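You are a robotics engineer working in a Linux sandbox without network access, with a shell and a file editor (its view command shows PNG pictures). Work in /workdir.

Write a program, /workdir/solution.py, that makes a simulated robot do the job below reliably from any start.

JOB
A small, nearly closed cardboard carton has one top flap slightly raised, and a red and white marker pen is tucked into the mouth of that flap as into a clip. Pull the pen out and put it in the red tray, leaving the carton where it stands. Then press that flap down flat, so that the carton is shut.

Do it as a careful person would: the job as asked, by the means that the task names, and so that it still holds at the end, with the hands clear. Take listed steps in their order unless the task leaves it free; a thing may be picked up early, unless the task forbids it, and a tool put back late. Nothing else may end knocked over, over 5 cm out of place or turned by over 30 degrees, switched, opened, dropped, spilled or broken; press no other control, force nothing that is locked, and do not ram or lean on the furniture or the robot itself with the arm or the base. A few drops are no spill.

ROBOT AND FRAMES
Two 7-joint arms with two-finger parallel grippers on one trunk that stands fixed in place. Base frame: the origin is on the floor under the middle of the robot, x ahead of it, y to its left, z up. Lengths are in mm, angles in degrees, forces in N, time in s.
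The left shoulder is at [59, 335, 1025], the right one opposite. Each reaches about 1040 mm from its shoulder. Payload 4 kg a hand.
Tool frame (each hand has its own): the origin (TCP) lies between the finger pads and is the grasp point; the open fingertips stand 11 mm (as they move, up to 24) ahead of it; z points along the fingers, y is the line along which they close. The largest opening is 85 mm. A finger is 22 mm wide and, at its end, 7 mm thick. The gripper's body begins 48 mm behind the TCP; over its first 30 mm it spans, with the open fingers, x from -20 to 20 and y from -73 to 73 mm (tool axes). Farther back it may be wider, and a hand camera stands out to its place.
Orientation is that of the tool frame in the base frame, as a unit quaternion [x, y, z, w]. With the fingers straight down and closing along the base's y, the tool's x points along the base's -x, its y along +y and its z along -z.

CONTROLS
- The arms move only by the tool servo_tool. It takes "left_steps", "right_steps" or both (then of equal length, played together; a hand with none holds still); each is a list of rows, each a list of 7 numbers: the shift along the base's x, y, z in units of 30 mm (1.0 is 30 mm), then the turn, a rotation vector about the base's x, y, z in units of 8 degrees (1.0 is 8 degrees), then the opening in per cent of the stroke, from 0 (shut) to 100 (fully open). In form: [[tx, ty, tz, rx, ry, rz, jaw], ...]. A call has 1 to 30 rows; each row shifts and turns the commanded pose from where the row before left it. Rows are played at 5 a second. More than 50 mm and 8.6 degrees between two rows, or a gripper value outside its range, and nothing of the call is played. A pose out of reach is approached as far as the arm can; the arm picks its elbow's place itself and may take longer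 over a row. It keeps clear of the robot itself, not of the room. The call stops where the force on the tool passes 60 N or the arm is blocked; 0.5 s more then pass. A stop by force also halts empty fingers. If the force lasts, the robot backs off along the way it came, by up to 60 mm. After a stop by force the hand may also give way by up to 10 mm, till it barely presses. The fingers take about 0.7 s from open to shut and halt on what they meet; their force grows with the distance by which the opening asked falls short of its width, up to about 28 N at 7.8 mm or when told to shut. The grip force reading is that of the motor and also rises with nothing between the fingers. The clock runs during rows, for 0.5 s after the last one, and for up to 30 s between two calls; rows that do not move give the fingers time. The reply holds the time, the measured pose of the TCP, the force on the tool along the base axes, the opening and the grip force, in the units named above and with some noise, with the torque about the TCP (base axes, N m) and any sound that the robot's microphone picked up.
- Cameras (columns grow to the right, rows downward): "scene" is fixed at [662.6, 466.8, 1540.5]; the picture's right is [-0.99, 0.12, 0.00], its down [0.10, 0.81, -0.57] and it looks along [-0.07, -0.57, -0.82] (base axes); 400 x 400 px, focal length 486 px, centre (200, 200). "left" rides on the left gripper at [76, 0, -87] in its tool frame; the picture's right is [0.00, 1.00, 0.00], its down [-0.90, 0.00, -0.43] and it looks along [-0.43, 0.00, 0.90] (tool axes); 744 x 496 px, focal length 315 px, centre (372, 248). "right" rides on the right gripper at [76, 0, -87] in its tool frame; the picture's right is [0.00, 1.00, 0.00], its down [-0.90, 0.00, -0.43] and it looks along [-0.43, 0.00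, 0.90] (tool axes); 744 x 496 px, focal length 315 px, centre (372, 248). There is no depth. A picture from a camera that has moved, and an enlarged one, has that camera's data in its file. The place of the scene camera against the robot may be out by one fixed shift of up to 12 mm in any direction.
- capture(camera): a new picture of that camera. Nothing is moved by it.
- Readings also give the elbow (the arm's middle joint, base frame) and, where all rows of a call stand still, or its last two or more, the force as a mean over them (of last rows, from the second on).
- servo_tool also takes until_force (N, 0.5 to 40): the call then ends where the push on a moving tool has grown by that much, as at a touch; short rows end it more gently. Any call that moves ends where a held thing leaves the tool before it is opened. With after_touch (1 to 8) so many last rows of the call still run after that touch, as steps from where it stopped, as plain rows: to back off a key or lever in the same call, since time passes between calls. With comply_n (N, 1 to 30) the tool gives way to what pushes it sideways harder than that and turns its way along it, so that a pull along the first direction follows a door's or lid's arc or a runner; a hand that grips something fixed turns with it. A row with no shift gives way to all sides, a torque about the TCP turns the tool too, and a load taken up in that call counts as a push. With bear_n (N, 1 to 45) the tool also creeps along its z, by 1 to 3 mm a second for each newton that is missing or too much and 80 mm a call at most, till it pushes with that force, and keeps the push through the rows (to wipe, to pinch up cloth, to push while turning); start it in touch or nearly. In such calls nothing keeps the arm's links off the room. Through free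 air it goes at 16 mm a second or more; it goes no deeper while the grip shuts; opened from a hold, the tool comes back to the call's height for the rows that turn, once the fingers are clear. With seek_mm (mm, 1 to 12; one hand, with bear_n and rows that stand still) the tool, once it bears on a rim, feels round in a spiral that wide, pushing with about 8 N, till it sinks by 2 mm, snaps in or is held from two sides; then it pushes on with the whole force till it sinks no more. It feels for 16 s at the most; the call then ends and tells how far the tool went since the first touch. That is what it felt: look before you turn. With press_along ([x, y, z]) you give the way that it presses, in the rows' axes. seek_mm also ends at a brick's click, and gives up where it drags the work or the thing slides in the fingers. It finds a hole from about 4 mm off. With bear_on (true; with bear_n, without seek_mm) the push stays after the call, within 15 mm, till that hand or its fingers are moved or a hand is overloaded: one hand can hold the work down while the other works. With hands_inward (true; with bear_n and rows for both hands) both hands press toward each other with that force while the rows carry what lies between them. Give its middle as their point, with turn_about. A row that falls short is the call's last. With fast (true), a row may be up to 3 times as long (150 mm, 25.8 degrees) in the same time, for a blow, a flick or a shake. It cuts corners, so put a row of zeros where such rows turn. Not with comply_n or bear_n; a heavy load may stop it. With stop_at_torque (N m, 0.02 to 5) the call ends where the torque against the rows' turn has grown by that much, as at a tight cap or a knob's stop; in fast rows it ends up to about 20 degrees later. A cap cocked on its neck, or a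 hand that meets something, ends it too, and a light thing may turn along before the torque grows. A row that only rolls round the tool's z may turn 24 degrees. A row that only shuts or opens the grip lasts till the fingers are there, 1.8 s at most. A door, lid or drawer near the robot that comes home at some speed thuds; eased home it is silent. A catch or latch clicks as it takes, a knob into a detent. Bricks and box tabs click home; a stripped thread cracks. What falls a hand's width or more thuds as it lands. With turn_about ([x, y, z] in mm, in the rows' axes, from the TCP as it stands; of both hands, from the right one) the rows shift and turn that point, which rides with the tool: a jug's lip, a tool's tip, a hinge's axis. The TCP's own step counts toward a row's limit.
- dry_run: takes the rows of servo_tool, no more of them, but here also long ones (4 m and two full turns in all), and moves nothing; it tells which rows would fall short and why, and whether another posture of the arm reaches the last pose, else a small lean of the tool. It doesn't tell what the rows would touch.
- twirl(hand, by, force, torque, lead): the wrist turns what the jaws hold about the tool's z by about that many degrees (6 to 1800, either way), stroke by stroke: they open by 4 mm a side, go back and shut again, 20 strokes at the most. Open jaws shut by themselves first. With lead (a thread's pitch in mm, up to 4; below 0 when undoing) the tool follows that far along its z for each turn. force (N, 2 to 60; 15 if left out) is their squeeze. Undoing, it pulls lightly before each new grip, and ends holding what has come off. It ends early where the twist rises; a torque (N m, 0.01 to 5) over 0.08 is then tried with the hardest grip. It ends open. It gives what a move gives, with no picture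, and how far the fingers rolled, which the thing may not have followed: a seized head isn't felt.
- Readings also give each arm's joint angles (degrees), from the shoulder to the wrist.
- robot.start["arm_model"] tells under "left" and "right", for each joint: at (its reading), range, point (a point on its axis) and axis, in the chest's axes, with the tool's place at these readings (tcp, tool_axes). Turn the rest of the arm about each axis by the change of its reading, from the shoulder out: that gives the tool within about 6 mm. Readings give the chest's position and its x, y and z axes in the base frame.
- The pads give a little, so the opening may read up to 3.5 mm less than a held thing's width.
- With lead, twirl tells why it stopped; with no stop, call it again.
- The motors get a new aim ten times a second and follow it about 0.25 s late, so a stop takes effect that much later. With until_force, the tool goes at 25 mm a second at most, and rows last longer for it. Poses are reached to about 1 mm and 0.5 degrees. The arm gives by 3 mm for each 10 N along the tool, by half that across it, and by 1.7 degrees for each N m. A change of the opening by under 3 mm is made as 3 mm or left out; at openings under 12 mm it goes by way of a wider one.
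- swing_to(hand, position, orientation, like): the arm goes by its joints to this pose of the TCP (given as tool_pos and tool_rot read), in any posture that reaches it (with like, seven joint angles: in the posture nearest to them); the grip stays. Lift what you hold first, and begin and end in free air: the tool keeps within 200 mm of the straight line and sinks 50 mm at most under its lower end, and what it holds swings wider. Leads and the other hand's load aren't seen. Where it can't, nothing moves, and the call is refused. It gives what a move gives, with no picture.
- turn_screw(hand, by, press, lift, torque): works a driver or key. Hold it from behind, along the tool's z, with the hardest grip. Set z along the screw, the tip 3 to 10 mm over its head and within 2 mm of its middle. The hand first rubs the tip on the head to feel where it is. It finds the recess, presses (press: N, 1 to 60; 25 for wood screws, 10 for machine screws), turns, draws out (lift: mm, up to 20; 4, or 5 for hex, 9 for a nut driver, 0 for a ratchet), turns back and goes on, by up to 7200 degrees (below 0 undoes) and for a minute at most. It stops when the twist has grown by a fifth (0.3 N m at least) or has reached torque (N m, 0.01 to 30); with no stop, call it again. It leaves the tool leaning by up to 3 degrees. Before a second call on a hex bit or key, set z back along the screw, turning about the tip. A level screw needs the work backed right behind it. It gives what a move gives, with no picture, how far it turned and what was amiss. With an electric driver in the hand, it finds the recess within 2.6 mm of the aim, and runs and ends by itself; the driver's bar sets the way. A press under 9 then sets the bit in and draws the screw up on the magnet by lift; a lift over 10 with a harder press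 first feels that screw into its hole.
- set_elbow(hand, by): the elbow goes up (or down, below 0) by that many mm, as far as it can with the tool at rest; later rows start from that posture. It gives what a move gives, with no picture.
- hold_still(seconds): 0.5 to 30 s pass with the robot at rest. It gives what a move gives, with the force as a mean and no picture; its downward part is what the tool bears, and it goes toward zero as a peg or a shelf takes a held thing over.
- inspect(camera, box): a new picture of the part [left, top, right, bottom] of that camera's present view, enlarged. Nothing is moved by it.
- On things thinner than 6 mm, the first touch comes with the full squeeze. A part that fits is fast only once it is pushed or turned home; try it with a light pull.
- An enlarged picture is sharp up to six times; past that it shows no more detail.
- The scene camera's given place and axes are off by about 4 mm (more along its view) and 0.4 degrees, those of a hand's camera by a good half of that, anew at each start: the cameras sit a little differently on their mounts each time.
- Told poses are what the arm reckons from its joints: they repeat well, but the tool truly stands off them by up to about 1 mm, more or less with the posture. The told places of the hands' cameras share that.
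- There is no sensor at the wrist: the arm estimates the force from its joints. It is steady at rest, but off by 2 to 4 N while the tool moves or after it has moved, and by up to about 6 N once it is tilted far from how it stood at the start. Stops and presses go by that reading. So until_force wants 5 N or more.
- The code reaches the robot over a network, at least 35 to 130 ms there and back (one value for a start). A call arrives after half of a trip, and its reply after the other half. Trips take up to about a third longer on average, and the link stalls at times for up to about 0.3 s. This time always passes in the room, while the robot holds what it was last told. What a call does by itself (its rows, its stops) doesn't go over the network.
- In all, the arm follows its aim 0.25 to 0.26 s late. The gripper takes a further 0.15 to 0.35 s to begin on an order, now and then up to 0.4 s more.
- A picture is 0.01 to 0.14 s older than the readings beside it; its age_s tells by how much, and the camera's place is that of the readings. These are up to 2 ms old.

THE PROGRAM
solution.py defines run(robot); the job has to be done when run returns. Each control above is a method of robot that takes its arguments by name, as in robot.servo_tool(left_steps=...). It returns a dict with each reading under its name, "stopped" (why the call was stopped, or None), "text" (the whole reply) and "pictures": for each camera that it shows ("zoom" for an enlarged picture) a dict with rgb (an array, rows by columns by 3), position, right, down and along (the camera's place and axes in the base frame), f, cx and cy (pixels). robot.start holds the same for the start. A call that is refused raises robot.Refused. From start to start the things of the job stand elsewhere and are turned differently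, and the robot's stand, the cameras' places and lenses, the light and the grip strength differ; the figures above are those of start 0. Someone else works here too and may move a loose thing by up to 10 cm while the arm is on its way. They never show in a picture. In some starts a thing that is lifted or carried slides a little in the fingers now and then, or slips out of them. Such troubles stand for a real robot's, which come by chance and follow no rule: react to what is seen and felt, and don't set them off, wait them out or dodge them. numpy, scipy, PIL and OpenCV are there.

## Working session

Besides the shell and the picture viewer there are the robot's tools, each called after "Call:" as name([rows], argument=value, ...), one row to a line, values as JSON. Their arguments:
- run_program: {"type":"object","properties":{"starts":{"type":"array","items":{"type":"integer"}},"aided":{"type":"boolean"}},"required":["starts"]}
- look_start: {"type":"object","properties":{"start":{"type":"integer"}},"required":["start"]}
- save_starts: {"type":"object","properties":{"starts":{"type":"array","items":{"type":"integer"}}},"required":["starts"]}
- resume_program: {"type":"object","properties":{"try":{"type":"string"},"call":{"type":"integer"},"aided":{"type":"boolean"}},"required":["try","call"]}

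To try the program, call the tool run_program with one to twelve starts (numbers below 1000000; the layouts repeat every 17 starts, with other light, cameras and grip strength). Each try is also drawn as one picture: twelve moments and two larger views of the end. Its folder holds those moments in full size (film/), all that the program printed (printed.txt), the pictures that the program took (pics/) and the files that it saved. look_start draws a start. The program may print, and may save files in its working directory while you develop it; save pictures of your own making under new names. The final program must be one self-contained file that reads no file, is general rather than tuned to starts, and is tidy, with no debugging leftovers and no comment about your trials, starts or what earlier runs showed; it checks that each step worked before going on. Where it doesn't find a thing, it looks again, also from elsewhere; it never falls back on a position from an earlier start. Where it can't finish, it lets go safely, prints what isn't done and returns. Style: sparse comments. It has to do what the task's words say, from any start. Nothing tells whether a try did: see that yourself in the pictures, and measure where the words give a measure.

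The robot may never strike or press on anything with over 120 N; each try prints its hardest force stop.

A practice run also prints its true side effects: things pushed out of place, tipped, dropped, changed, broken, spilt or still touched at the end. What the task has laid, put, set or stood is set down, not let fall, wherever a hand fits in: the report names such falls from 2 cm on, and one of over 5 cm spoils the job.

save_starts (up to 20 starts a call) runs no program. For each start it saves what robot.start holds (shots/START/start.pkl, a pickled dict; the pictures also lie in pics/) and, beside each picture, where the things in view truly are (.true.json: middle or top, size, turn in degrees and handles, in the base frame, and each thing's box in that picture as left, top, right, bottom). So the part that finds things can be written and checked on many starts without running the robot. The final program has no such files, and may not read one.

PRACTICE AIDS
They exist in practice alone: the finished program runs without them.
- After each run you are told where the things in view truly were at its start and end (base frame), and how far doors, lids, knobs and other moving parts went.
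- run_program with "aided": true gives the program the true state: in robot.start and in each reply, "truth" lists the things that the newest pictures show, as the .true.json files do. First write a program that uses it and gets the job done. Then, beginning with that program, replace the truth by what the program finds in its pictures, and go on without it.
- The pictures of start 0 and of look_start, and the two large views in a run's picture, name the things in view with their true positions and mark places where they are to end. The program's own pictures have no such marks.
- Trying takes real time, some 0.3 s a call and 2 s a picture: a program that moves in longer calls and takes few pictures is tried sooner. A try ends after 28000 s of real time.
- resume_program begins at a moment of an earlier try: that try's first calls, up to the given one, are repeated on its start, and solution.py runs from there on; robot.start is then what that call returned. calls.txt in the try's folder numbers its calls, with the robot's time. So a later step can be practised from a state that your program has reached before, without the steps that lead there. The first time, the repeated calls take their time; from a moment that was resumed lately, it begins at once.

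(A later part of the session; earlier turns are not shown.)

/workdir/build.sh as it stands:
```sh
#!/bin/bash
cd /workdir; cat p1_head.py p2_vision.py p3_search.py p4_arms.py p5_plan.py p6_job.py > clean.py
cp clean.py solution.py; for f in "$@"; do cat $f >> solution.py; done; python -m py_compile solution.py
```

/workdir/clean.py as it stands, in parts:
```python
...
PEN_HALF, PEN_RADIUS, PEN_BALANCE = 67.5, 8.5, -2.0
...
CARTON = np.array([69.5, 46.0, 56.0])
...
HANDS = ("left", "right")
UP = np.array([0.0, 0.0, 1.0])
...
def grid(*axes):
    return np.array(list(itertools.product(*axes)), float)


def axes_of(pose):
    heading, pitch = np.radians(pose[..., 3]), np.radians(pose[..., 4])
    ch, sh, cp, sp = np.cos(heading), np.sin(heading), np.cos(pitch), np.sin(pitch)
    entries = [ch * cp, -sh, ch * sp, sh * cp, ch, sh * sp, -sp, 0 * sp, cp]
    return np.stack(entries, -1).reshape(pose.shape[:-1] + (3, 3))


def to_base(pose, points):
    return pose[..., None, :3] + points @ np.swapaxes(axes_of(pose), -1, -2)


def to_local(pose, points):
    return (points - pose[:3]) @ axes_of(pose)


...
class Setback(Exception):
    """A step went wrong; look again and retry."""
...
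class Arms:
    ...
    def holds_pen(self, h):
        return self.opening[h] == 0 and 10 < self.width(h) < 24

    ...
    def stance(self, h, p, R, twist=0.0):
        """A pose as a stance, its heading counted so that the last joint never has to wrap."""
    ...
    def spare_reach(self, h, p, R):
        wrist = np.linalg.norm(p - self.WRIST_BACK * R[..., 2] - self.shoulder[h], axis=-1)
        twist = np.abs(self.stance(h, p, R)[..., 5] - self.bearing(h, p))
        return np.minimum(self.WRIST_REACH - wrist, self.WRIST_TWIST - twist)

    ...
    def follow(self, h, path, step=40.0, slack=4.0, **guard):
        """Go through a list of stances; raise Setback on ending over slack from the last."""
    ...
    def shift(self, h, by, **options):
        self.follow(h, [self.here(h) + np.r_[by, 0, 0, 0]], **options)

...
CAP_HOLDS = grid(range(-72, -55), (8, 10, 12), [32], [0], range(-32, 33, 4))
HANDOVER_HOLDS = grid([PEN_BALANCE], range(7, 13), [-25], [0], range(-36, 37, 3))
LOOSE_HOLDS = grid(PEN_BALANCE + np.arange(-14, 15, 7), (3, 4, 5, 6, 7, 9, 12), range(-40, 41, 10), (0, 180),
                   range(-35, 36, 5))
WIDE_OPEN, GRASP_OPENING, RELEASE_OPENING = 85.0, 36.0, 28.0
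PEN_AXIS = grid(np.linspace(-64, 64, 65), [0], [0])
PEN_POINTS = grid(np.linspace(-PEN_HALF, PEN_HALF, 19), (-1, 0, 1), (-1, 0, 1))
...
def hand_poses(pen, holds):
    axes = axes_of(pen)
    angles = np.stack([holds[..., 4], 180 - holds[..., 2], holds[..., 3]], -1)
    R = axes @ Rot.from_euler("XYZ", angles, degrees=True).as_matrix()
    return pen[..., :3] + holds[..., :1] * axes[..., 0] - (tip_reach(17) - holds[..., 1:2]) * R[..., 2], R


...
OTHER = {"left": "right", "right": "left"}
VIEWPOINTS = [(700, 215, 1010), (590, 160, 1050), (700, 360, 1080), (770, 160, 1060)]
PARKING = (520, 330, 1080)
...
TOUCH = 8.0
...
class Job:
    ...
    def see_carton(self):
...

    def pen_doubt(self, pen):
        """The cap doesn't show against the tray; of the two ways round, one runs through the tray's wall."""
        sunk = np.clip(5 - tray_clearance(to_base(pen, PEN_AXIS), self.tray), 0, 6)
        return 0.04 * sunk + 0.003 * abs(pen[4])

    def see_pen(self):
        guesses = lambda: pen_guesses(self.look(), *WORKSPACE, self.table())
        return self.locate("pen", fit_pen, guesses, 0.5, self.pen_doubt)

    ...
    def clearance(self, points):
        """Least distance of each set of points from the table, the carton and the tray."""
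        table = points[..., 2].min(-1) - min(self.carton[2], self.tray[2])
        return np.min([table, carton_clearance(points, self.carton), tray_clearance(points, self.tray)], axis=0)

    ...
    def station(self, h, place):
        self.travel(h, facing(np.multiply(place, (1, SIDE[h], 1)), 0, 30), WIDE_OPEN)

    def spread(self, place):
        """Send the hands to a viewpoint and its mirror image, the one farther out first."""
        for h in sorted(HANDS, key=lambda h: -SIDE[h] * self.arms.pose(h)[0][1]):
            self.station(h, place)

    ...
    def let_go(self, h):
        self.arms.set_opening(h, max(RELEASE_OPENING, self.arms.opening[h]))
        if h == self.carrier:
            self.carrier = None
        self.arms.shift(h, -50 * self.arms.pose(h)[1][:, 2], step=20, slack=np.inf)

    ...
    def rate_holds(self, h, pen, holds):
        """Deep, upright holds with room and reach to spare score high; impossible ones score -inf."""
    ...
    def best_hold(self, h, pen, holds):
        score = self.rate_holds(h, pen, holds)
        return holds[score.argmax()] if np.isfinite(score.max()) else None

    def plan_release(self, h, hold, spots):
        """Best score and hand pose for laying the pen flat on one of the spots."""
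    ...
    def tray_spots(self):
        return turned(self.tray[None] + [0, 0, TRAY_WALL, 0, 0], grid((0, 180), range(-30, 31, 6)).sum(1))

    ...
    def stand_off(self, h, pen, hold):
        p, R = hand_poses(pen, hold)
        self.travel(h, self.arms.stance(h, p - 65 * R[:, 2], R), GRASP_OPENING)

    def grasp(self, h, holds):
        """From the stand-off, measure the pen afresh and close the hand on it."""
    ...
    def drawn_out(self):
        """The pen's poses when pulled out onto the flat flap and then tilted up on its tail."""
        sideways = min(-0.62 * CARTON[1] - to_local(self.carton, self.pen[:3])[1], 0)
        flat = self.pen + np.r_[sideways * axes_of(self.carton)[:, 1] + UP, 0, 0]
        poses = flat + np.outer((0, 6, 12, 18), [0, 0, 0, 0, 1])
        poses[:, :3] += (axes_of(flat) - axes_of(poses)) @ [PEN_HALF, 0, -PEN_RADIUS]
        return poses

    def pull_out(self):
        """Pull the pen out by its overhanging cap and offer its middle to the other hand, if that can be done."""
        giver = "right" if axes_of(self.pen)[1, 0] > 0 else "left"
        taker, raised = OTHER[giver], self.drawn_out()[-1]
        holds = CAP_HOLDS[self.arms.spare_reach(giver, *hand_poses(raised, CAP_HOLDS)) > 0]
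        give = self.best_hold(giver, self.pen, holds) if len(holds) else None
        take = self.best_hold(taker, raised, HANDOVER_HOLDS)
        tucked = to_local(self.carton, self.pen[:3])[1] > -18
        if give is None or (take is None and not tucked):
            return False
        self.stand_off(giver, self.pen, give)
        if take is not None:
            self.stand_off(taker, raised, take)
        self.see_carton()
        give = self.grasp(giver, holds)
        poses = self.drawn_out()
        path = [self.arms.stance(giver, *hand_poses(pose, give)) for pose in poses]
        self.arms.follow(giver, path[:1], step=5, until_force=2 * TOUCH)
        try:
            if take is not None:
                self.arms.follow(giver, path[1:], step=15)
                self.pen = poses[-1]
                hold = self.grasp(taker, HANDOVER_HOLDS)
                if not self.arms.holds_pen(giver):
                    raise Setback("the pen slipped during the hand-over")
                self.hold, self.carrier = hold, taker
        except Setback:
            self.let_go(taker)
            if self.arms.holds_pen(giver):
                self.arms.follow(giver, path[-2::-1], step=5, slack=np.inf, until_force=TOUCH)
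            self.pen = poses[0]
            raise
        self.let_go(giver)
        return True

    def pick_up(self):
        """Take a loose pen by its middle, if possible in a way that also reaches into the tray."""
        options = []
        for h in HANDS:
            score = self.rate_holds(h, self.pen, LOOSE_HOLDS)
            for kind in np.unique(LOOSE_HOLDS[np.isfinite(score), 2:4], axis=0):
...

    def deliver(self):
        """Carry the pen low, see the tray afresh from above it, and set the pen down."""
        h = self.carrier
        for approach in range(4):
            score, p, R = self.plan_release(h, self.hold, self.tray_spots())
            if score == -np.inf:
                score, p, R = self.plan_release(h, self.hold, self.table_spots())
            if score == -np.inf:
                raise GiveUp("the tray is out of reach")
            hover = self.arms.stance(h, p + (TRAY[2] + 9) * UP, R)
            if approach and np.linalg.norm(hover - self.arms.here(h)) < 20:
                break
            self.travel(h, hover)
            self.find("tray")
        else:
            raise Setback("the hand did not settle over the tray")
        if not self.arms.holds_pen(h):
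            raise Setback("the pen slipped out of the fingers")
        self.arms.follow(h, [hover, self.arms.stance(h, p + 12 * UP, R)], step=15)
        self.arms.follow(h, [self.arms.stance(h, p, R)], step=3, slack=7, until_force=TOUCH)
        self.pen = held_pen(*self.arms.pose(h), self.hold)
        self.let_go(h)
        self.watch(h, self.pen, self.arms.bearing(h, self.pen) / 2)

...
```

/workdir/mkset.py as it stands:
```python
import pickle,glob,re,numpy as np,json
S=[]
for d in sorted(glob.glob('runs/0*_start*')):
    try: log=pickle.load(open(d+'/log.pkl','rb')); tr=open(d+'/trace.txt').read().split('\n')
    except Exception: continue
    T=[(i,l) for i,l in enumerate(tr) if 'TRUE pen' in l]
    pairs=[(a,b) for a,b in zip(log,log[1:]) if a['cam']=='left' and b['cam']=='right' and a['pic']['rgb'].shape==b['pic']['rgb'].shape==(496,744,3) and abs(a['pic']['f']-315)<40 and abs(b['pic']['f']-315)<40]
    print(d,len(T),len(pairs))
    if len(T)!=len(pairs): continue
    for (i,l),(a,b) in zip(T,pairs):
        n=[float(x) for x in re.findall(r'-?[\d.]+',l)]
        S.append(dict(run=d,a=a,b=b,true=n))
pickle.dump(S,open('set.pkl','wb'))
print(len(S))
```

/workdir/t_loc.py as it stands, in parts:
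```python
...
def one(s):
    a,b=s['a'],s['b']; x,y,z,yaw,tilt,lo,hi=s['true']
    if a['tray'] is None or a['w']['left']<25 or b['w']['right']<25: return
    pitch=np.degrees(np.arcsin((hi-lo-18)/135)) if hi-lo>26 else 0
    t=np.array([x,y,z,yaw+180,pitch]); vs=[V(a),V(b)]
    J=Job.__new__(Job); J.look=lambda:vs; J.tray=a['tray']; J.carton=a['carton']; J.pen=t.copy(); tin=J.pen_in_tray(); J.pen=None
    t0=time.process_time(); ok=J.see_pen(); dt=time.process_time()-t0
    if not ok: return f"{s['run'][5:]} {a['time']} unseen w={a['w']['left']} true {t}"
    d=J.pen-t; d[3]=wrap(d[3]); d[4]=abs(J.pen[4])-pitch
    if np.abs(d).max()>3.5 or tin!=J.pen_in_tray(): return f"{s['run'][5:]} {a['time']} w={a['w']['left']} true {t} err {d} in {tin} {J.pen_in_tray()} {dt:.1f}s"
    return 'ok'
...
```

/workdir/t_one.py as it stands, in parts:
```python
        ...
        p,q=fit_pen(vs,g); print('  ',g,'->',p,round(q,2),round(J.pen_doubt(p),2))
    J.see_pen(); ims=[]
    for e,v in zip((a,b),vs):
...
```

Call:
run_program(starts=[17,19,20,25,28,29,30,32,48], aided=true)

```text
start 17: the program ran to its end; ended at 117 s after 76 calls; force stops 0; side effects: marker pen was let fall 4 cm into its place; picture: runs/013_start17/film.png
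truly, at the start (base frame, mm): marker pen middle [763.0, -143.0, 845.0], turned -90.0 degrees; red reject tray top [795.0, 145.0, 783.0], turned 106.0 degrees; screw carton back flap middle [794.0, -120.0, 845.0], turned to -65.0 degrees (shut -90.0, open 0.0); screw carton front flap middle [748.0, -120.0, 835.0], turned to -90.0 degrees (shut -90.0, open 5.0); screw carton right flap middle [770.0, -165.0, 832.0], turned to -90.0 degrees (shut -90.0, open 13.0); screw carton left flap middle [770.0, -75.0, 832.0], turned to -90.0 degrees (shut -90.0, open 0.0); screw carton middle [770.0, -120.0, 807.0], turned -90.0 degrees
truly, at the end (base frame, mm): marker pen middle [765.0, -72.0, 846.0], turned -88.0 degrees; red reject tray top [795.0, 145.0, 783.0], turned 106.0 degrees; screw carton back flap middle [794.0, -120.0, 845.0], turned to -65.0 degrees (shut -90.0, open 0.0); screw carton right flap middle [770.0, -165.0, 832.0], turned to -90.0 degrees (shut -90.0, open 13.0); screw carton front flap middle [748.0, -120.0, 835.0], turned to -90.0 degrees (shut -90.0, open 5.0); red reject tray middle [795.0, 145.0, 795.0], turned 106.0 degrees; screw carton middle [770.0, -120.0, 807.0], turned -90.0 degrees; screw carton left flap middle [770.0, -75.0, 832.0], turned to -90.0 degrees (shut -90.0, open 0.0); cable gland middle [966.0, -242.0, 792.0], turned 125.0 degrees; socket with one screw standing middle [1000.0, 295.0, 805.0], turned -100.0 degrees; lidded socket middle [999.0, 279.0, 805.0], turned -105.0 degrees; gasket middle [1000.0, 274.0, 805.0], turned -99.0 degrees; socket lid middle [1001.0, 262.0, 805.0], turned to -0.0 degrees (shut 0.0, open 115.0)
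truly, parts that move: screw carton back flap turns from -90 (shut) to 0 (open) degrees: -65 at the start, -65 to -65 on the way, -65 at the end; screw carton front flap turns from -90 (shut) to 5 (open) degrees: -90 at the start, -90 to -90 on the way, -90 at the end; screw carton right flap turns from -90 (shut) to 13 (open) degrees: -90 at the start, -90 to -90 on the way, -90 at the end; screw carton left flap turns from -90 (shut) to 0 (open) degrees: -90 at the start, -90 to -90 on the way, -90 at the end; socket lid turns from 0 (shut) to 115 (open) degrees: -0 at the start, -0 to -0 on the way, -0 at the end; gasket carton front flap turns from -90 (shut) to 8 (open) degrees: 8 at the start, 8 to 8 on the way, 8 at the end; socket lid turns from 0 (shut) to 115 (open) degrees: -0 at the start, -0 to -0 on the way, -0 at the end; socket lid turns from 0 (shut) to 115 (open) degrees: -0 at the start, -0 to -0 on the way, -0 at the end
FAULT [('c', 20)]
Trying again: injected drop.
Trying again: neither hand can get at the pen.
Trying again: neither hand can get at the pen.
Trying again: neither hand can get at the pen.
Trying again: neither hand can get at the pen.
Trying again: neither hand can get at the pen.
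Trying again: neither hand can get at the pen.
Trying again: neither hand can get at the pen.
Trying again: neither hand can get at the pen.
Trying again: neither hand can get at the pen.
Trying again: neither hand can get at the pen.
Trying again: neither hand can get at the pen.
Not done: the pen is not in the tray and the flap is not shut, because too many tries failed.

start 19: the program ran to its end; ended at 83 s after 46 calls; force stops 0; side effects: none; picture: runs/013_start19/film.png
truly, at the start (base frame, mm): marker pen middle [813.0, -143.0, 845.0], turned -90.0 degrees; red reject tray top [796.0, 179.0, 783.0], turned 169.0 degrees; screw carton back flap middle [844.0, -120.0, 845.0], turned to -65.0 degrees (shut -90.0, open 0.0); screw carton front flap middle [798.0, -120.0, 835.0], turned to -90.0 degrees (shut -90.0, open 5.0)
truly, at the end (base frame, mm): marker pen middle [810.0, 187.0, 792.0], turned -32.0 degrees; red reject tray top [796.0, 179.0, 783.0], turned 169.0 degrees; screw carton back flap middle [842.0, -120.0, 835.0], turned to -90.0 degrees (shut -90.0, open 0.0); screw carton front flap middle [798.0, -120.0, 835.0], turned to -90.0 degrees (shut -90.0, open 5.0); screw carton right flap middle [820.0, -165.0, 832.0], turned to -90.0 degrees (shut -90.0, open 13.0); screw carton left flap middle [820.0, -75.0, 832.0], turned to -90.0 degrees (shut -90.0, open 0.0); screw carton middle [820.0, -120.0, 807.0], turned -90.0 degrees; screw middle [837.0, -140.0, 786.0], turned -78.0 degrees; red reject tray middle [796.0, 179.0, 795.0], turned 169.0 degrees; cable gland middle [1016.0, -242.0, 792.0], turned 125.0 degrees; cross-head screwdriver middle [1020.0, 134.0, 792.0], turned -96.0 degrees; screw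 middle [1010.0, -319.0, 785.0], turned -87.0 degrees; screw middle [1020.0, -307.0, 785.0], turned 158.0 degrees; screw middle [1030.0, -330.0, 785.0], turned -2.0 degrees; screw middle [1008.0, -363.0, 785.0], turned 88.0 degrees; socket box middle [1090.0, -250.0, 804.0], turned -87.0 degrees
truly, parts that move: screw carton back flap turns from -90 (shut) to 0 (open) degrees: -65 at the start, -90 to -65 on the way, -90 at the end; screw carton front flap turns from -90 (shut) to 5 (open) degrees: -90 at the start, -90 to -90 on the way, -90 at the end; screw carton left flap turns from -90 (shut) to 0 (open) degrees: -90 at the start, -90 to -90 on the way, -90 at the end; screw carton right flap turns from -90 (shut) to 13 (open) degrees: -90 at the start, -90 to -90 on the way, -90 at the end; parts scale tare button slides from 0 (shut) to 2 (open) mm: -0 at the start, -0 to -0 on the way, -0 at the end
FAULT [('t', -75)]
Trying again: injected drop.
Done: the pen is in the tray and the flap is shut.

start 20: the program ran to its end; ended at 119 s after 73 calls; force stops 0; side effects: none; picture: runs/013_start20/film.png
truly, at the start (base frame, mm): marker pen middle [713.0, -143.0, 845.0], turned -90.0 degrees; red reject tray top [725.0, 213.0, 783.0], turned -39.0 degrees; screw carton back flap middle [744.0, -120.0, 845.0], turned to -65.0 degrees (shut -90.0, open 0.0); screw carton front flap middle [698.0, -120.0, 835.0], turned to -90.0 degrees (shut -90.0, open 5.0); screw carton right flap middle [720.0, -165.0, 832.0], turned to -90.0 degrees (shut -90.0, open 13.0); red reject tray middle [725.0, 213.0, 795.0], turned -39.0 degrees; screw carton left flap middle [720.0, -75.0, 832.0], turned to -90.0 degrees (shut -90.0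, open 0.0); screw carton middle [720.0, -120.0, 807.0], turned -90.0 degrees
truly, at the end (base frame, mm): marker pen middle [724.0, 213.0, 793.0], turned -69.0 degrees; red reject tray top [725.0, 213.0, 783.0], turned -39.0 degrees; screw carton back flap middle [742.0, -120.0, 835.0], turned to -90.0 degrees (shut -90.0, open 0.0); screw carton front flap middle [698.0, -120.0, 835.0], turned to -90.0 degrees (shut -90.0, open 5.0); screw carton left flap middle [720.0, -74.0, 832.0], turned to -90.0 degrees (shut -90.0, open 0.0); screw carton right flap middle [720.0, -165.0, 832.0], turned to -90.0 degrees (shut -90.0, open 13.0); screw carton middle [720.0, -120.0, 807.0], turned -90.0 degrees; screw middle [737.0, -139.0, 786.0], turned -78.0 degrees; cable gland middle [916.0, -242.0, 792.0], turned 125.0 degrees; cross-head screwdriver middle [920.0, 134.0, 792.0], turned -96.0 degrees; red reject tray middle [725.0, 213.0, 795.0], turned -39.0 degrees; screw middle [910.0, -320.0, 785.0], turned -87.0 degrees; screw middle [920.0, -308.0, 785.0], turned 158.0 degrees; screw middle [930.0, -330.0, 785.0], turned -2.0 degrees; screw middle [908.0, -363.0, 785.0], turned 88.0 degrees; socket box middle [990.0, -250.0, 804.0], turned -87.0 degrees
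truly, parts that move: screw carton back flap turns from -90 (shut) to 0 (open) degrees: -65 at the start, -90 to -65 on the way, -90 at the end; screw carton front flap turns from -90 (shut) to 5 (open) degrees: -90 at the start, -90 to -90 on the way, -90 at the end; screw carton right flap turns from -90 (shut) to 13 (open) degrees: -90 at the start, -90 to -90 on the way, -90 at the end; screw carton left flap turns from -90 (shut) to 0 (open) degrees: -90 at the start, -90 to -90 on the way, -90 at the end; socket lid turns from 0 (shut) to 115 (open) degrees: -0 at the start, -0 to -0 on the way, -0 at the end; gasket carton front flap turns from -90 (shut) to 8 (open) degrees: 8 at the start, 8 to 8 on the way, 8 at the end; gasket carton left flap turns from -90 (shut) to 0 (open) degrees: -15 at the start, -15 to -15 on the way, -15 at the end
FAULT [('c', 65)]
Trying again: injected drop.
Done: the pen is in the tray and the flap is shut.

start 25: the program ran to its end; ended at 103 s after 60 calls; force stops 0; side effects: marker pen was let fall 3 cm into its place; picture: runs/013_start25/film.png
truly, at the start (base frame, mm): marker pen middle [763.0, -143.0, 845.0], turned -90.0 degrees; red reject tray top [733.0, 184.0, 783.0], turned -24.0 degrees; screw carton back flap middle [794.0, -120.0, 845.0], turned to -65.0 degrees (shut -90.0, open 0.0); screw carton front flap middle [748.0, -120.0, 835.0], turned to -90.0 degrees (shut -90.0, open 5.0); screw carton right flap middle [770.0, -165.0, 832.0], turned to -90.0 degrees (shut -90.0, open 13.0); red reject tray middle [733.0, 184.0, 795.0], turned -24.0 degrees; screw carton left flap middle [770.0, -75.0, 832.0], turned to -90.0 degrees (shut -90.0, open 0.0); screw carton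 middle [770.0, -120.0, 807.0], turned -90.0 degrees
truly, at the end (base frame, mm): marker pen middle [737.0, 179.0, 793.0], turned -40.0 degrees; red reject tray top [734.0, 183.0, 783.0], turned -23.0 degrees; screw carton back flap middle [792.0, -120.0, 835.0], turned to -90.0 degrees (shut -90.0, open 0.0); screw carton front flap middle [749.0, -120.0, 835.0], turned to -90.0 degrees (shut -90.0, open 5.0); screw carton left flap middle [771.0, -74.0, 832.0], turned to -90.0 degrees (shut -90.0, open 0.0); screw carton right flap middle [770.0, -165.0, 832.0], turned to -90.0 degrees (shut -90.0, open 13.0); screw carton middle [771.0, -120.0, 807.0], turned -90.0 degrees; screw middle [788.0, -139.0, 786.0], turned -78.0 degrees; red reject tray middle [734.0, 183.0, 795.0], turned -23.0 degrees; cable gland middle [966.0, -242.0, 792.0], turned 125.0 degrees; cross-head screwdriver middle [970.0, 134.0, 792.0], turned -96.0 degrees; screw middle [960.0, -320.0, 785.0], turned -87.0 degrees; screw middle [970.0, -308.0, 785.0], turned 158.0 degrees; screw middle [980.0, -330.0, 785.0], turned -2.0 degrees; screw middle [958.0, -363.0, 785.0], turned 88.0 degrees; socket box middle [1040.0, -250.0, 804.0], turned -87.0 degrees
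truly, parts that move: screw carton back flap turns from -90 (shut) to 0 (open) degrees: -65 at the start, -90 to -65 on the way, -90 at the end; screw carton front flap turns from -90 (shut) to 5 (open) degrees: -90 at the start, -90 to -90 on the way, -90 at the end; screw carton right flap turns from -90 (shut) to 13 (open) degrees: -90 at the start, -90 to -90 on the way, -90 at the end; screw carton left flap turns from -90 (shut) to 0 (open) degrees: -90 at the start, -90 to -90 on the way, -90 at the end; socket lid turns from 0 (shut) to 115 (open) degrees: -0 at the start, -0 to -0 on the way, -0 at the end; gasket carton front flap turns from -90 (shut) to 8 (open) degrees: 8 at the start, 8 to 8 on the way, 8 at the end
FAULT [('t', -50)]
Trying again: injected drop.
Trying again: the fingers missed the pen.
Done: the pen is in the tray and the flap is shut.

start 28: the program ran to its end; ended at 112 s after 64 calls; force stops 0; side effects: none; picture: runs/013_start28/film.png
truly, at the start (base frame, mm): marker pen middle [763.0, -143.0, 845.0], turned -90.0 degrees; red reject tray top [820.0, 106.0, 783.0], turned 169.0 degrees; screw carton back flap middle [794.0, -120.0, 845.0], turned to -65.0 degrees (shut -90.0, open 0.0)
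truly, at the end (base frame, mm): marker pen middle [819.0, 105.0, 793.0], turned -35.0 degrees; red reject tray top [820.0, 106.0, 783.0], turned 169.0 degrees; screw carton back flap middle [792.0, -120.0, 835.0], turned to -90.0 degrees (shut -90.0, open 0.0); screw carton front flap middle [748.0, -120.0, 835.0], turned to -90.0 degrees (shut -90.0, open 5.0); screw carton right flap middle [770.0, -165.0, 832.0], turned to -90.0 degrees (shut -90.0, open 13.0); screw carton left flap middle [770.0, -74.0, 832.0], turned to -90.0 degrees (shut -90.0, open 0.0); screw carton middle [770.0, -120.0, 807.0], turned -90.0 degrees; screw middle [787.0, -139.0, 786.0], turned -78.0 degrees; red reject tray middle [820.0, 106.0, 795.0], turned 169.0 degrees; cable gland middle [966.0, -242.0, 792.0], turned 125.0 degrees; cross-head screwdriver middle [970.0, 134.0, 792.0], turned -96.0 degrees; screw middle [960.0, -320.0, 785.0], turned -87.0 degrees; screw middle [970.0, -308.0, 785.0], turned 158.0 degrees; screw middle [980.0, -330.0, 785.0], turned -2.0 degrees; screw middle [958.0, -363.0, 785.0], turned 88.0 degrees; socket box middle [1040.0, -250.0, 804.0], turned -87.0 degrees
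truly, parts that move: screw carton back flap turns from -90 (shut) to 0 (open) degrees: -65 at the start, -90 to -65 on the way, -90 at the end; screw carton right flap turns from -90 (shut) to 13 (open) degrees: -90 at the start, -90 to -90 on the way, -90 at the end; screw carton front flap turns from -90 (shut) to 5 (open) degrees: -90 at the start, -90 to -90 on the way, -90 at the end; screw carton left flap turns from -90 (shut) to 0 (open) degrees: -90 at the start, -90 to -90 on the way, -90 at the end; socket lid turns from 0 (shut) to 115 (open) degrees: -0 at the start, -0 to -0 on the way, -0 at the end; gasket carton front flap turns from -90 (shut) to 8 (open) degrees: 8 at the start, 8 to 8 on the way, 8 at the end; gasket carton right flap turns from -90 (shut) to 0 (open) degrees: 0 at the start, 0 to 0 on the way, 0 at the end; gland carton front flap turns from -90 (shut) to 11 (open) degrees: 11 at the start, 11 to 11 on the way, 11 at the end
FAULT [('c', 110)]
Trying again: injected drop.
Done: the pen is in the tray and the flap is shut.

start 29: the program ran to its end; ended at 116 s after 65 calls; force stops 0; side effects: none; picture: runs/013_start29/film.png
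truly, at the start (base frame, mm): marker pen middle [763.0, -143.0, 845.0], turned -90.0 degrees; red reject tray top [768.0, 173.0, 783.0], turned 121.0 degrees; screw carton back flap middle [794.0, -120.0, 845.0], turned to -65.0 degrees (shut -90.0, open 0.0); red reject tray middle [768.0, 173.0, 795.0], turned 121.0 degrees; screw carton front flap middle [748.0, -120.0, 835.0], turned to -90.0 degrees (shut -90.0, open 5.0); screw carton right flap middle [770.0, -165.0, 832.0], turned to -90.0 degrees (shut -90.0, open 13.0); screw carton left flap middle [770.0, -75.0, 832.0], turned to -90.0 degrees (shut -90.0, open 0.0); screw carton middle [770.0, -120.0, 807.0], turned -90.0 degrees
truly, at the end (base frame, mm): marker pen middle [765.0, 173.0, 792.0], turned 151.0 degrees; red reject tray top [768.0, 173.0, 783.0], turned 121.0 degrees; screw carton back flap middle [793.0, -120.0, 835.0], turned to -90.0 degrees (shut -90.0, open 0.0); screw carton front flap middle [749.0, -120.0, 835.0], turned to -90.0 degrees (shut -90.0, open 5.0); screw carton right flap middle [771.0, -165.0, 832.0], turned to -90.0 degrees (shut -90.0, open 13.0); screw carton left flap middle [771.0, -74.0, 832.0], turned to -90.0 degrees (shut -90.0, open 0.0); screw carton middle [771.0, -120.0, 807.0], turned -90.0 degrees; red reject tray middle [768.0, 173.0, 795.0], turned 121.0 degrees; cable gland middle [966.0, -242.0, 792.0], turned 125.0 degrees; cross-head screwdriver middle [970.0, 134.0, 792.0], turned -96.0 degrees; screw middle [960.0, -320.0, 785.0], turned -87.0 degrees; screw middle [970.0, -308.0, 785.0], turned 158.0 degrees; screw middle [980.0, -330.0, 785.0], turned -2.0 degrees; screw middle [958.0, -363.0, 785.0], turned 88.0 degrees; socket box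 middle [1040.0, -250.0, 804.0], turned -87.0 degrees; grey parts tray middle [1005.0, -320.0, 787.0], turned -90.0 degrees
truly, parts that move: screw carton back flap turns from -90 (shut) to 0 (open) degrees: -65 at the start, -90 to -65 on the way, -90 at the end; screw carton front flap turns from -90 (shut) to 5 (open) degrees: -90 at the start, -90 to -90 on the way, -90 at the end; screw carton right flap turns from -90 (shut) to 13 (open) degrees: -90 at the start, -90 to -90 on the way, -90 at the end; screw carton left flap turns from -90 (shut) to 0 (open) degrees: -90 at the start, -90 to -90 on the way, -90 at the end; socket lid turns from 0 (shut) to 115 (open) degrees: -0 at the start, -0 to -0 on the way, -0 at the end; gasket carton front flap turns from -90 (shut) to 8 (open) degrees: 8 at the start, 8 to 8 on the way, 8 at the end; gland carton front flap turns from -90 (shut) to 11 (open) degrees: 11 at the start, 11 to 11 on the way, 11 at the end
FAULT [('t', -100)]
Trying again: injected drop.
Done: the pen is in the tray and the flap is shut.

start 30: the program ran to its end; ended at 108 s after 63 calls; force stops 0; side effects: none; picture: runs/013_start30/film.png
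truly, at the start (base frame, mm): marker pen middle [813.0, -143.0, 845.0], turned -90.0 degrees; red reject tray top [794.0, 229.0, 783.0], turned 105.0 degrees; screw carton back flap middle [844.0, -120.0, 845.0], turned to -65.0 degrees (shut -90.0, open 0.0)
truly, at the end (base frame, mm): marker pen middle [795.0, 227.0, 792.0], turned -69.0 degrees; red reject tray top [794.0, 229.0, 783.0], turned 105.0 degrees; screw carton back flap middle [842.0, -120.0, 835.0], turned to -90.0 degrees (shut -90.0, open 0.0); screw carton front flap middle [799.0, -120.0, 835.0], turned to -90.0 degrees (shut -90.0, open 5.0); screw carton right flap middle [821.0, -165.0, 832.0], turned to -90.0 degrees (shut -90.0, open 13.0); screw carton left flap middle [821.0, -74.0, 832.0], turned to -90.0 degrees (shut -90.0, open 0.0); screw carton middle [821.0, -120.0, 807.0], turned -90.0 degrees; screw middle [838.0, -139.0, 786.0], turned -78.0 degrees; cable gland middle [1016.0, -242.0, 792.0], turned 125.0 degrees; cross-head screwdriver middle [1020.0, 134.0, 792.0], turned -96.0 degrees; screw middle [1010.0, -320.0, 785.0], turned -87.0 degrees; screw middle [1020.0, -308.0, 785.0], turned 158.0 degrees; red reject tray middle [794.0, 229.0, 795.0], turned 105.0 degrees; screw middle [1030.0, -330.0, 785.0], turned -2.0 degrees; screw middle [1008.0, -363.0, 785.0], turned 88.0 degrees; socket box middle [1090.0, -250.0, 804.0], turned -87.0 degrees
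truly, parts that move: screw carton back flap turns from -90 (shut) to 0 (open) degrees: -65 at the start, -90 to -65 on the way, -90 at the end; screw carton right flap turns from -90 (shut) to 13 (open) degrees: -90 at the start, -90 to -90 on the way, -90 at the end; screw carton front flap turns from -90 (shut) to 5 (open) degrees: -90 at the start, -90 to -90 on the way, -90 at the end; screw carton left flap turns from -90 (shut) to 0 (open) degrees: -90 at the start, -90 to -90 on the way, -90 at the end; socket lid turns from 0 (shut) to 115 (open) degrees: -0 at the start, -0 to -0 on the way, -0 at the end; parts scale tare button slides from 0 (shut) to 2 (open) mm: -0 at the start, -0 to -0 on the way, -0 at the end; gland carton front flap turns from -90 (shut) to 11 (open) degrees: 11 at the start, 11 to 11 on the way, 11 at the end
FAULT [('t', -60)]
Trying again: injected drop.
Done: the pen is in the tray and the flap is shut.

start 32: the program ran to its end; ended at 107 s after 64 calls; force stops 0; side effects: none; picture: runs/013_start32/film.png
truly, at the start (base frame, mm): marker pen middle [763.0, -143.0, 845.0], turned -90.0 degrees; red reject tray top [761.0, 324.0, 783.0], turned -171.0 degrees; screw carton back flap middle [794.0, -120.0, 845.0], turned to -65.0 degrees (shut -90.0, open 0.0); screw carton front flap middle [748.0, -120.0, 835.0], turned to -90.0 degrees (shut -90.0, open 5.0); screw carton right flap middle [770.0, -165.0, 832.0], turned to -90.0 degrees (shut -90.0, open 13.0); screw carton left flap middle [770.0, -75.0, 832.0], turned to -90.0 degrees (shut -90.0, open 0.0); screw carton middle [770.0, -120.0, 807.0], turned -90.0 degrees; red reject tray middle [761.0, 324.0, 795.0], turned -171.0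 degrees
truly, at the end (base frame, mm): marker pen middle [764.0, 333.0, 793.0], turned -12.0 degrees; red reject tray top [761.0, 324.0, 783.0], turned -171.0 degrees; screw carton back flap middle [792.0, -120.0, 835.0], turned to -90.0 degrees (shut -90.0, open 0.0); screw carton front flap middle [748.0, -120.0, 835.0], turned to -90.0 degrees (shut -90.0, open 5.0); screw carton left flap middle [770.0, -75.0, 832.0], turned to -90.0 degrees (shut -90.0, open 0.0); screw carton right flap middle [770.0, -165.0, 832.0], turned to -90.0 degrees (shut -90.0, open 13.0); screw carton middle [770.0, -120.0, 807.0], turned -90.0 degrees; screw middle [787.0, -140.0, 786.0], turned -78.0 degrees; cable gland middle [966.0, -242.0, 792.0], turned 125.0 degrees; cross-head screwdriver middle [970.0, 134.0, 792.0], turned -96.0 degrees; screw middle [960.0, -320.0, 785.0], turned -87.0 degrees; screw middle [970.0, -308.0, 785.0], turned 158.0 degrees; red reject tray middle [761.0, 324.0, 795.0], turned -171.0 degrees; screw middle [980.0, -330.0, 785.0], turned -2.0 degrees; screw middle [958.0, -363.0, 785.0], turned 88.0 degrees; socket box middle [1040.0, -250.0, 804.0], turned -87.0 degrees
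truly, parts that move: screw carton back flap turns from -90 (shut) to 0 (open) degrees: -65 at the start, -90 to -65 on the way, -90 at the end; screw carton front flap turns from -90 (shut) to 5 (open) degrees: -90 at the start, -90 to -90 on the way, -90 at the end; screw carton right flap turns from -90 (shut) to 13 (open) degrees: -90 at the start, -90 to -90 on the way, -90 at the end; screw carton left flap turns from -90 (shut) to 0 (open) degrees: -90 at the start, -90 to -90 on the way, -90 at the end; socket lid turns from 0 (shut) to 115 (open) degrees: -0 at the start, -0 to -0 on the way, -0 at the end; gasket carton front flap turns from -90 (shut) to 8 (open) degrees: 8 at the start, 8 to 8 on the way, 8 at the end
FAULT [('t', -95)]
Trying again: injected drop.
Trying again: the pen slipped out of the fingers.
Done: the pen is in the tray and the flap is shut.

start 48: the program ran to its end; ended at 89 s after 49 calls; force stops 0; side effects: none; picture: runs/013_start48/film.png
truly, at the start (base frame, mm): marker pen middle [763.0, -93.0, 845.0], turned -90.0 degrees; red reject tray top [720.0, 333.0, 783.0], turned -9.0 degrees; screw carton back flap middle [794.0, -70.0, 845.0], turned to -65.0 degrees (shut -90.0, open 0.0); red reject tray middle [720.0, 333.0, 795.0], turned -9.0 degrees; screw carton right flap middle [770.0, -115.0, 832.0], turned to -90.0 degrees (shut -90.0, open 13.0); screw carton front flap middle [748.0, -70.0, 835.0], turned to -90.0 degrees (shut -90.0, open 5.0); screw carton left flap middle [770.0, -24.0, 832.0], turned to -90.0 degrees (shut -90.0, open 0.0); screw carton middle [770.0, -70.0, 807.0], turned -90.0 degrees
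truly, at the end (base frame, mm): marker pen middle [718.0, 334.0, 792.0], turned -40.0 degrees; red reject tray top [720.0, 333.0, 783.0], turned -9.0 degrees; screw carton back flap middle [793.0, -70.0, 835.0], turned to -90.0 degrees (shut -90.0, open 0.0); screw carton front flap middle [749.0, -70.0, 835.0], turned to -90.0 degrees (shut -90.0, open 5.0); screw carton right flap middle [771.0, -115.0, 832.0], turned to -90.0 degrees (shut -90.0, open 13.0); screw carton left flap middle [771.0, -24.0, 832.0], turned to -90.0 degrees (shut -90.0, open 0.0); screw carton middle [771.0, -70.0, 807.0], turned -90.0 degrees; screw middle [788.0, -89.0, 786.0], turned -78.0 degrees; cable gland middle [966.0, -192.0, 792.0], turned 125.0 degrees; red reject tray middle [720.0, 333.0, 795.0], turned -9.0 degrees; cross-head screwdriver middle [970.0, 184.0, 792.0], turned -96.0 degrees; screw middle [960.0, -269.0, 785.0], turned -87.0 degrees; screw middle [970.0, -257.0, 785.0], turned 158.0 degrees; screw middle [980.0, -280.0, 785.0], turned -2.0 degrees; screw middle [958.0, -313.0, 785.0], turned 88.0 degrees; socket box middle [1040.0, -200.0, 804.0], turned -87.0 degrees
truly, parts that move: screw carton back flap turns from -90 (shut) to 0 (open) degrees: -65 at the start, -90 to -65 on the way, -90 at the end; screw carton right flap turns from -90 (shut) to 13 (open) degrees: -90 at the start, -90 to -90 on the way, -90 at the end; screw carton front flap turns from -90 (shut) to 5 (open) degrees: -90 at the start, -90 to -90 on the way, -90 at the end; screw carton left flap turns from -90 (shut) to 0 (open) degrees: -90 at the start, -90 to -90 on the way, -90 at the end; socket lid turns from 0 (shut) to 115 (open) degrees: -0 at the start, -0 to -0 on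 the way, -0 at the end; gland carton front flap turns from -90 (shut) to 11 (open) degrees: 11 at the start, 11 to 11 on the way, 11 at the end; gasket carton front flap turns from -90 (shut) to 8 (open) degrees: 8 at the start, 8 to 8 on the way, 8 at the end; gland carton right flap turns from -90 (shut) to 0 (open) degrees: -3 at the start, -3 to -3 on the way, -3 at the end
FAULT []
Done: the pen is in the tray and the flap is shut.
```

```bash
cd /workdir && f(){ cut -c1-150 runs/013_start$1/trace.txt | grep -v "fit \|see tray\|see carton\|pen_in_tray\| right " | sed 's/ err .* F / F /' | awk "/raised/{p=1} p" | head -$2; }; echo 48; grep "TRUE\|release" runs/013_start48/trace.txt | head -7; echo 25; f 25 26; echo 32; f 32 26
```

```text
48
      TRUE pen [763.0, -93.0, 845.0] -90.0 0 [836.0, 854.0]
      TRUE pen [763.0, -93.0, 845.0] -90.0 0 [836.0, 854.0]
      TRUE pen [740.0, -86.0, 867.0] -89.0 18 [838.0, 897.0]
    release -1.8 [718.2 335.  808.6] 0.01s
      TRUE pen [719.0, 332.0, 839.0] -39.0 4 [829.0, 850.0]
    release -1.0 [716.9 335.1 811.3] 0.01s
      TRUE pen [718.0, 334.0, 792.0] -40.0 0 [783.0, 801.0]
25
follow raised Setback('injected drop')
  47.3 ('left', 28.0) w 29.3 F [-0.5, -0.4, 1.3] [-0.9, -0.6, -0.5] 
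  48.4 left n=1 to [717.6 204.  895.  -20.6 -14.9 -53.5] F [0.2, 0.1, -1.1] w 29.3 
  49.2 ('right', 28.0) w 28.8 F [-0.2, -0.1, -0.6] [-0.7, -0.6, -0.3] 
  58.7 left n=8 to [ 700.  215. 1010.    0.  -30.    0.] F [1.6, 1.0, -2.8] w 85.2 
      TRUE pen [737.0, 179.0, 793.0] -40.0 90 [782.0, 804.0]
    see pen True [736.5 182.3 836.4 141.5  27.7] 0.90s
  66.0 left n=7 to [709.8 203.5 905.3 -17.3 -21.7 -38.5] F [-1.5, 1.0, 1.4] w 36.5 
      TRUE pen [737.0, 179.0, 793.0] -40.0 90 [782.0, 804.0]
    best_hold [-2. 12.  0.  0.  0.] 0.01s
  67.6 left n=2 to [728.2 185.9 852.7 -14.5 -18.1 -38.6] F [-0.5, 1.8, 0.0] w 36.7 
  69.2 left n=1 to [734.3 181.  834.4 -14.5 -18.1 -38.6] F [-0.2, 1.9, 0.7] w 36.7 
  70.5 ('left', 0) w 0.0 F [-1.4, 0.9, 0.6] [-0.1, -1.3, -1.2] 
grasp raised Setback('the fingers missed the pen')
  72.1 ('left', 28.0) w 28.1 F [-1.5, 0.9, 0.6] [-0.3, -1.0, -1.0] 
  73.2 left n=1 to [719.1 194.2 880.3 -14.3 -18.1 -38.1] F [0.6, -1.8, 0.1] w 28.1 
  79.1 left n=11 to [ 590.  160. 1050.    0.  -30.    0.] F [0.6, -0.9, 0.0] w 85.2 
      TRUE pen [737.0, 179.0, 793.0] -40.0 90 [782.0, 804.0]
    see pen True [737.1 180.3 789.5 140.2  -0. ] 0.88s
  82.5 left n=10 to [ 520.  330. 1080.    0.  -30.    0.] F [-0.4, -1.1, -1.6] w 85.2 
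      TRUE pen [737.0, 179.0, 793.0] -40.0 90 [782.0, 804.0]
    seam_width 13.0 0.03s
  97.6 left n=3 to [ 520.  330. 1080.    0.  -30.    0.] F [-1.0, 0.3, -0.8] w 85.2 
      TRUE pen [737.0, 179.0, 793.0] -40.0 90 [782.0, 804.0]
    seam_width 0.8 0.03s
 101.9 left n=1 to [ 520.2  329.6 1120.1    0.1  -30.3   -0. ] F [0.1, 1.6, -0.9] w 85.2 
32
follow raised Setback('injected drop')
  49.4 ('left', 28.0) w 28.1 F [-0.1, 0.8, 0.9] [-0.1, -0.6, -0.1] 
  50.6 left n=1 to [735.6 290.2 895.3 -12.6 -22.1 -28.7] F [0.7, 0.3, 0.0] w 28.1 
  51.4 ('right', 28.0) w 28.5 F [0.2, 0.3, -0.2] [0.0, -1.0, 0.1] 
  55.5 left n=8 to [ 700.  215. 1010.    0.  -30.    0.] F [-0.6, 0.7, 1.3] w 85.1 
      TRUE pen [747.0, 226.0, 789.0] -10.0 18 [777.0, 800.0]
    see pen True [745.9 228.  789.  168.3  -0. ] 1.10s
  67.9 left n=9 to [747.9 227.6 868.9   0.    0.  -11.7] F [1.2, 1.7, 1.2] w 36.5 
      TRUE pen [747.0, 226.0, 789.0] -10.0 18 [777.0, 800.0]
    best_hold [-2.  7.  0.  0.  0.] 0.01s
  69.6 left n=2 to [748.2 227.8 823.5   0.    0.  -11.5] F [1.5, -0.4, 1.0] w 36.5 
  71.0 left n=1 to [748.2 227.8 803.5   0.    0.  -11.5] F [1.0, -0.9, 0.1] w 36.5 
  72.2 ('left', 0) w 16.7 F [1.3, -0.6, 0.0] [0.7, -0.5, 0.4] 
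    grasp [-2.  7.  0.  0.  0.] 0.10s
    release 3.5 [761.2 323.5 807.4] 0.01s
  74.2 left n=7 to [761.2 323.5 846.4   4.8  -1.3 -15.2] F [0.6, 0.2, 0.0] w 0.0 stopped in row 7 (left hand): the
      TRUE pen [764.0, 333.0, 793.0] -12.0 54 [779.0, 807.0]
    release 3.5 [761.9 322.6 809.3] 0.01s
  75.8 ('left', 28.0) w 28.1 F [0.6, 0.0, 0.2] [0.7, -1.5, 0.7] 
  77.0 left n=1 to [760.5 320.3 895.8   4.6  -1.4 -15.2] F [0.8, -0.1, -2.3] w 28.1 
  83.6 left n=14 to [ 590.  160. 1050.    0.  -30.    0.] F [-0.8, 1.8, 1.2] w 85.1 
      TRUE pen [764.0, 333.0, 793.0] -12.0 54 [779.0, 807.0]
    see pen True [761.4 333.3 792.  167.9   0. ] 1.13s
  87.5 left n=10 to [ 520.  330. 1080.    0.  -30.    0.] F [-0.3, 1.2, 0.9] w 85.1 
      TRUE pen [764.0, 333.0, 793.0] -12.0 54 [779.0, 807.0]
    seam_width 14.200000000000001 0.03s
```

```bash
cd /workdir && python - <<'E'
def sub(f,a,b):
    s=open(f).read(); assert a in s,(f,a); open(f,'w').write(s.replace(a,b))
s=open('p6_job.py').read()
a=s.index('    def pen_doubt'); b=s.index('    def see_pen')
s=s[:a]+'''    def pen_doubt(self, pen):
        """A pen at rest neither floats nor sinks into things; this also tells its ends apart in the red tray."""
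        if self.carton is None:
            return 0
        halves = self.clearance(to_base(pen, PEN_AXIS).reshape(2, -1, 3))
        return 0.04 * np.clip(np.abs(halves - PEN_RADIUS).max() - 4, 0, 6) + 0.003 * abs(pen[4])

'''+s[b:]
a=s.index('    def pull_out'); b=s.index('    def deliver')
s=s[:a]+'''    def pull_out(self):
        """Pull the pen out by its overhanging cap and pass it to the other hand, which takes its middle."""
        giver = "right" if axes_of(self.pen)[1, 0] > 0 else "left"
        taker, raised = OTHER[giver], self.drawn_out()[-1]
        holds = CAP_HOLDS[self.arms.spare_reach(giver, *hand_poses(raised, CAP_HOLDS)) > 0]
        give = self.best_hold(giver, self.pen, holds) if len(holds) else None
        take = self.best_hold(taker, raised, HANDOVER_HOLDS)
        if give is None or take is None:
            return False
        self.stand_off(giver, self.pen, give)
        self.stand_off(taker, raised, take)
        self.see_carton()
        give = self.grasp(giver, holds)
        poses = self.drawn_out()
        path = [self.arms.stance(giver, *hand_poses(pose, give)) for pose in poses]
        self.arms.follow(giver, path[:1], step=5, until_force=2 * TOUCH)
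        try:
            self.arms.follow(giver, path[1:], step=15)
            self.pen = poses[-1]
            hold = self.grasp(taker, HANDOVER_HOLDS)
            if not self.arms.holds_pen(giver):
                raise Setback("the pen slipped during the hand-over")
        except Setback:
            self.let_go(taker)
            if self.arms.holds_pen(giver):
                self.arms.follow(giver, path[-2::-1], step=5, slack=np.inf, until_force=TOUCH)
            self.pen = poses[0]
            raise
        self.hold, self.carrier = hold, taker
        self.let_go(giver)
        return True

    def grip(self, holds, bonus):
        """Grip the pen with the best hand and hold; return these, or None where no hold will do."""
        options = []
        for h in HANDS:
            score = self.rate_holds(h, self.pen, holds)
            for kind in np.unique(holds[np.isfinite(score), 2:4], axis=0):
                alike = (holds[:, 2:4] == kind).all(1)
                best = np.where(alike, score, -np.inf).argmax()
                options.append((score[best] + bonus(h, holds[best]), h, holds[best], holds[alike]))
        if not options:
            return None
        _, h, hold, alike = max(options, key=lambda option: option[0])
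        self.station(OTHER[h], PARKING)
        self.stand_off(h, self.pen, hold)
        return h, self.grasp(h, alike)

    def pick_up(self):
        """Take a loose pen by its middle, if possible in a way that also reaches into the tray."""
        grip = self.grip(LOOSE_HOLDS, lambda h, hold: 0.3 * max(self.plan_release(h, hold, self.tray_spots())[0], -50))
        if grip:
            self.carrier, self.hold = grip
        return grip is not None

    def drag_clear(self, on_carton):
        """Slide a hemmed-in pen sideways by a free end."""
        grip = self.grip(END_HOLDS, lambda h, hold: 0)
        if grip is None:
            raise Setback("neither hand can get at the pen")
        if on_carton:
            by = self.drawn_out()[0, :3] - self.pen[:3]
        else:
            ways = np.outer((-30, 30), axes_of(self.pen)[:, 1]) + UP
            by = ways[self.clearance(to_base(self.pen, PEN_AXIS) + ways[:, None] / 2 + 15 * UP).argmax()]
        self.arms.shift(grip[0], by, step=5, until_force=2 * TOUCH)
        self.pen = self.pen + np.r_[by, 0, 0]
        self.let_go(grip[0])
        self.spread(VIEWPOINTS[0])

    def take_pen(self):
        x, y, z = to_local(self.carton, self.pen[:3])
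        on_carton = abs(x) < CARTON[0] and abs(y) < CARTON[1] and z > CARTON[2]
        lengthwise = abs(np.sin(np.radians(self.pen[3] - self.carton[3]))) < 0.2
        if not (on_carton and lengthwise and self.pull_out() or self.pick_up()):
            self.drag_clear(on_carton)

'''+s[b:]
open('p6_job.py','w').write(s)
sub('p5_plan.py','WIDE_OPEN, GRASP','''END_HOLDS = grid(np.outer((-1, 1), (30, 42, 54, 60, 66, 72)).ravel(), (4, 6, 9, 12), range(-40, 41, 20), (0, 180),
                 range(-30, 31, 10))
WIDE_OPEN, GRASP''')
sub('p5_plan.py','np.linspace(-64, 64, 65)','np.linspace(-64, 64, 64)')
E
./build.sh dev.py; awk 'length>120' clean.py; python mkset.py >/dev/null; sed -i 's/np.abs(d).max()>3.5/np.abs(d).max()>5/' t_loc.py; OMP_NUM_THREADS=1 python t_loc.py
```

```text
167 ok
010_start4 62.2 w=85.3 true [856. 103. 792. 157.   0.] err [-5.   3.1  3.6  0.2  0. ] in True True 1.8s
012_start33 66.2 w=85.2 true [755. 327. 792.  94.   0.] err [-5.3  0.9 10.6 -4.1  6.9] in True False 1.1s
012_start33 82.0 w=85.2 true [755. 327. 792.  94.   0.] err [-5.1  1.  10.2 -4.   6.7] in True False 1.1s
013_start20 61.0 unseen w=85.1 true [698.    6.  818.   97.   29.3]
013_start20 64.1 unseen w=85.1 true [698.    6.  818.   97.   29.3]
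013_start29 59.7 w=84.6 true [783.  124.  812.  115.   21.3] err [-1.1 -1.5 -3.7  0.5 -5.2] in False False 1.1s
013_start29 69.0 w=35.9 true [783.  124.  812.  115.   21.3] err [-2.5 -0.1 -1.5  1.4 -7.5] in False False 1.4s
```

```bash
cd /workdir && sed -i 's/    J.see_pen(); ims=\[\]/    J.see_pen(); ims=[]; J.pen=t if J.pen is None else J.pen/' t_one.py && python t_one.py 013_start20:61.0 013_start20:64.1 012_start33:66.2; grep -n "see pen\|best_hold\|TRUE\|release" runs/013_start20/trace.txt | sed -n 9,30p
```

```text
013_start20:61.0 true [698.    6.  818.   97.   29.3] from true [699.    5.5 814.5  98.   29.3] 0.717948717948718
   [656.6 263.3 817.6  92.   24. ] -> [651.9 272.2 762.4  71.4  23.9] 0.2 0.31
   [666.5 181.2 844.6 276.    0. ] -> [678.9 172.7 835.5 300.6  -0. ] 0.16 0.24
   [644.5 266.  803.6  92.  -12. ] -> [647.4 272.1 756.5  63.3 -14.2] 0.23 0.28
   [648.5 266.  803.6  92.   12. ] -> [646.4 273.6 740.6  68.4  13. ] 0.21 0.28
   [651.6 261.7 844.6 104.    0. ] -> [654.1 267.2 819.7  89.1   0. ] 0.21 0.03
   [644.5 267.  789.6  92.    0. ] -> [650.5 274.9 767.9  68.9  -0. ] 0.21 0.24
013_start20:64.1 true [698.    6.  818.   97.   29.3] from true [698.8   4.7 814.1  98.1  29.6] 0.6923076923076923
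   [663.  272.  803.3  72.   12. ] -> [662.8 273.4 795.9  67.4  11.7] 0.21 0.27
   [656.6 263.3 817.3  92.   24. ] -> [649.2 271.9 752.8  71.2  23.8] 0.21 0.31
   [666.5 181.2 844.3 276.    0. ] -> [675.1 174.5 813.6 303.9   0. ] 0.16 0.01
   [648.5 266.  803.3  92.   12. ] -> [650.9 273.7 758.3  68.3  11.2] 0.2 0.27
   [651.6 261.7 844.3 104.    0. ] -> [655.3 268.  827.1  88.7   0. ] 0.18 0.24
   [644.5 266.  803.3  92.  -12. ] -> [649.4 272.2 760.4  62.9 -13.3] 0.22 0.28
012_start33:66.2 true [755. 327. 792.  94.   0.] from true [753.4 328.7 795.5  93.6  -0. ] 0.7142857142857143
   [733.5 326.3 817.5  80.    0. ] -> [753.1 328.7 796.   93.6   0. ] 0.71 0.08
   [722.5 326.8 843.5  84.    0. ] -> [753.2 328.7 795.9  93.6   0. ] 0.71 0.08
   [740.5 361.9 816.5 256.  -24. ] -> [747.4 366.3 802.4 267.8 -10.8] 0.71 0.27
   [756.5 331.  788.5  92.    0. ] -> [753.4 328.7 795.4  93.6  -0. ] 0.71 0.06
   [741.5 326.8 817.5  96.    0. ] -> [753.1 328.7 796.   93.6   0. ] 0.71 0.08
   [751.5 330.  802.5  88.   12. ] -> [749.7 327.9 802.6  89.9   6.9] 0.71 0.05
48:    best_hold [ -2.  12. -25.   0.  -9.] 0.00s
55:    release -1.3 [723.  216.4 810.9] 0.01s
63:      TRUE pen [698.0, 6.0, 818.0] -83.0 46 [776.0, 860.0]
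80:    see pen False [ 691.2 -136.6  864.3   89.9   18.3] 0.93s
83:      TRUE pen [698.0, 6.0, 818.0] -83.0 46 [776.0, 860.0]
100:    see pen False [ 691.2 -136.6  864.3   89.9   18.3] 1.03s
103:      TRUE pen [698.0, 6.0, 818.0] -83.0 46 [776.0, 860.0]
115:    see pen True [698.    6.2 814.2  98.7  26.2] 0.84s
121:      TRUE pen [698.0, 6.0, 818.0] -83.0 46 [776.0, 860.0]
123:    best_hold [-2. 12.  0.  0.  0.] 0.01s
128:    release 1.3 [724.8 211.1 808.2] 0.01s
130:      TRUE pen [724.0, 212.0, 837.0] -70.0 36 [823.0, 851.0]
133:    release 1.4 [724.6 210.6 807.8] 0.01s
139:      TRUE pen [724.0, 213.0, 793.0] -69.0 36 [779.0, 806.0]
153:    see pen True [723.  213.5 791.1 111.4   0. ] 1.19s
157:      TRUE pen [724.0, 213.0, 793.0] -69.0 36 [779.0, 806.0]
167:      TRUE pen [724.0, 213.0, 793.0] -69.0 36 [779.0, 806.0]
```

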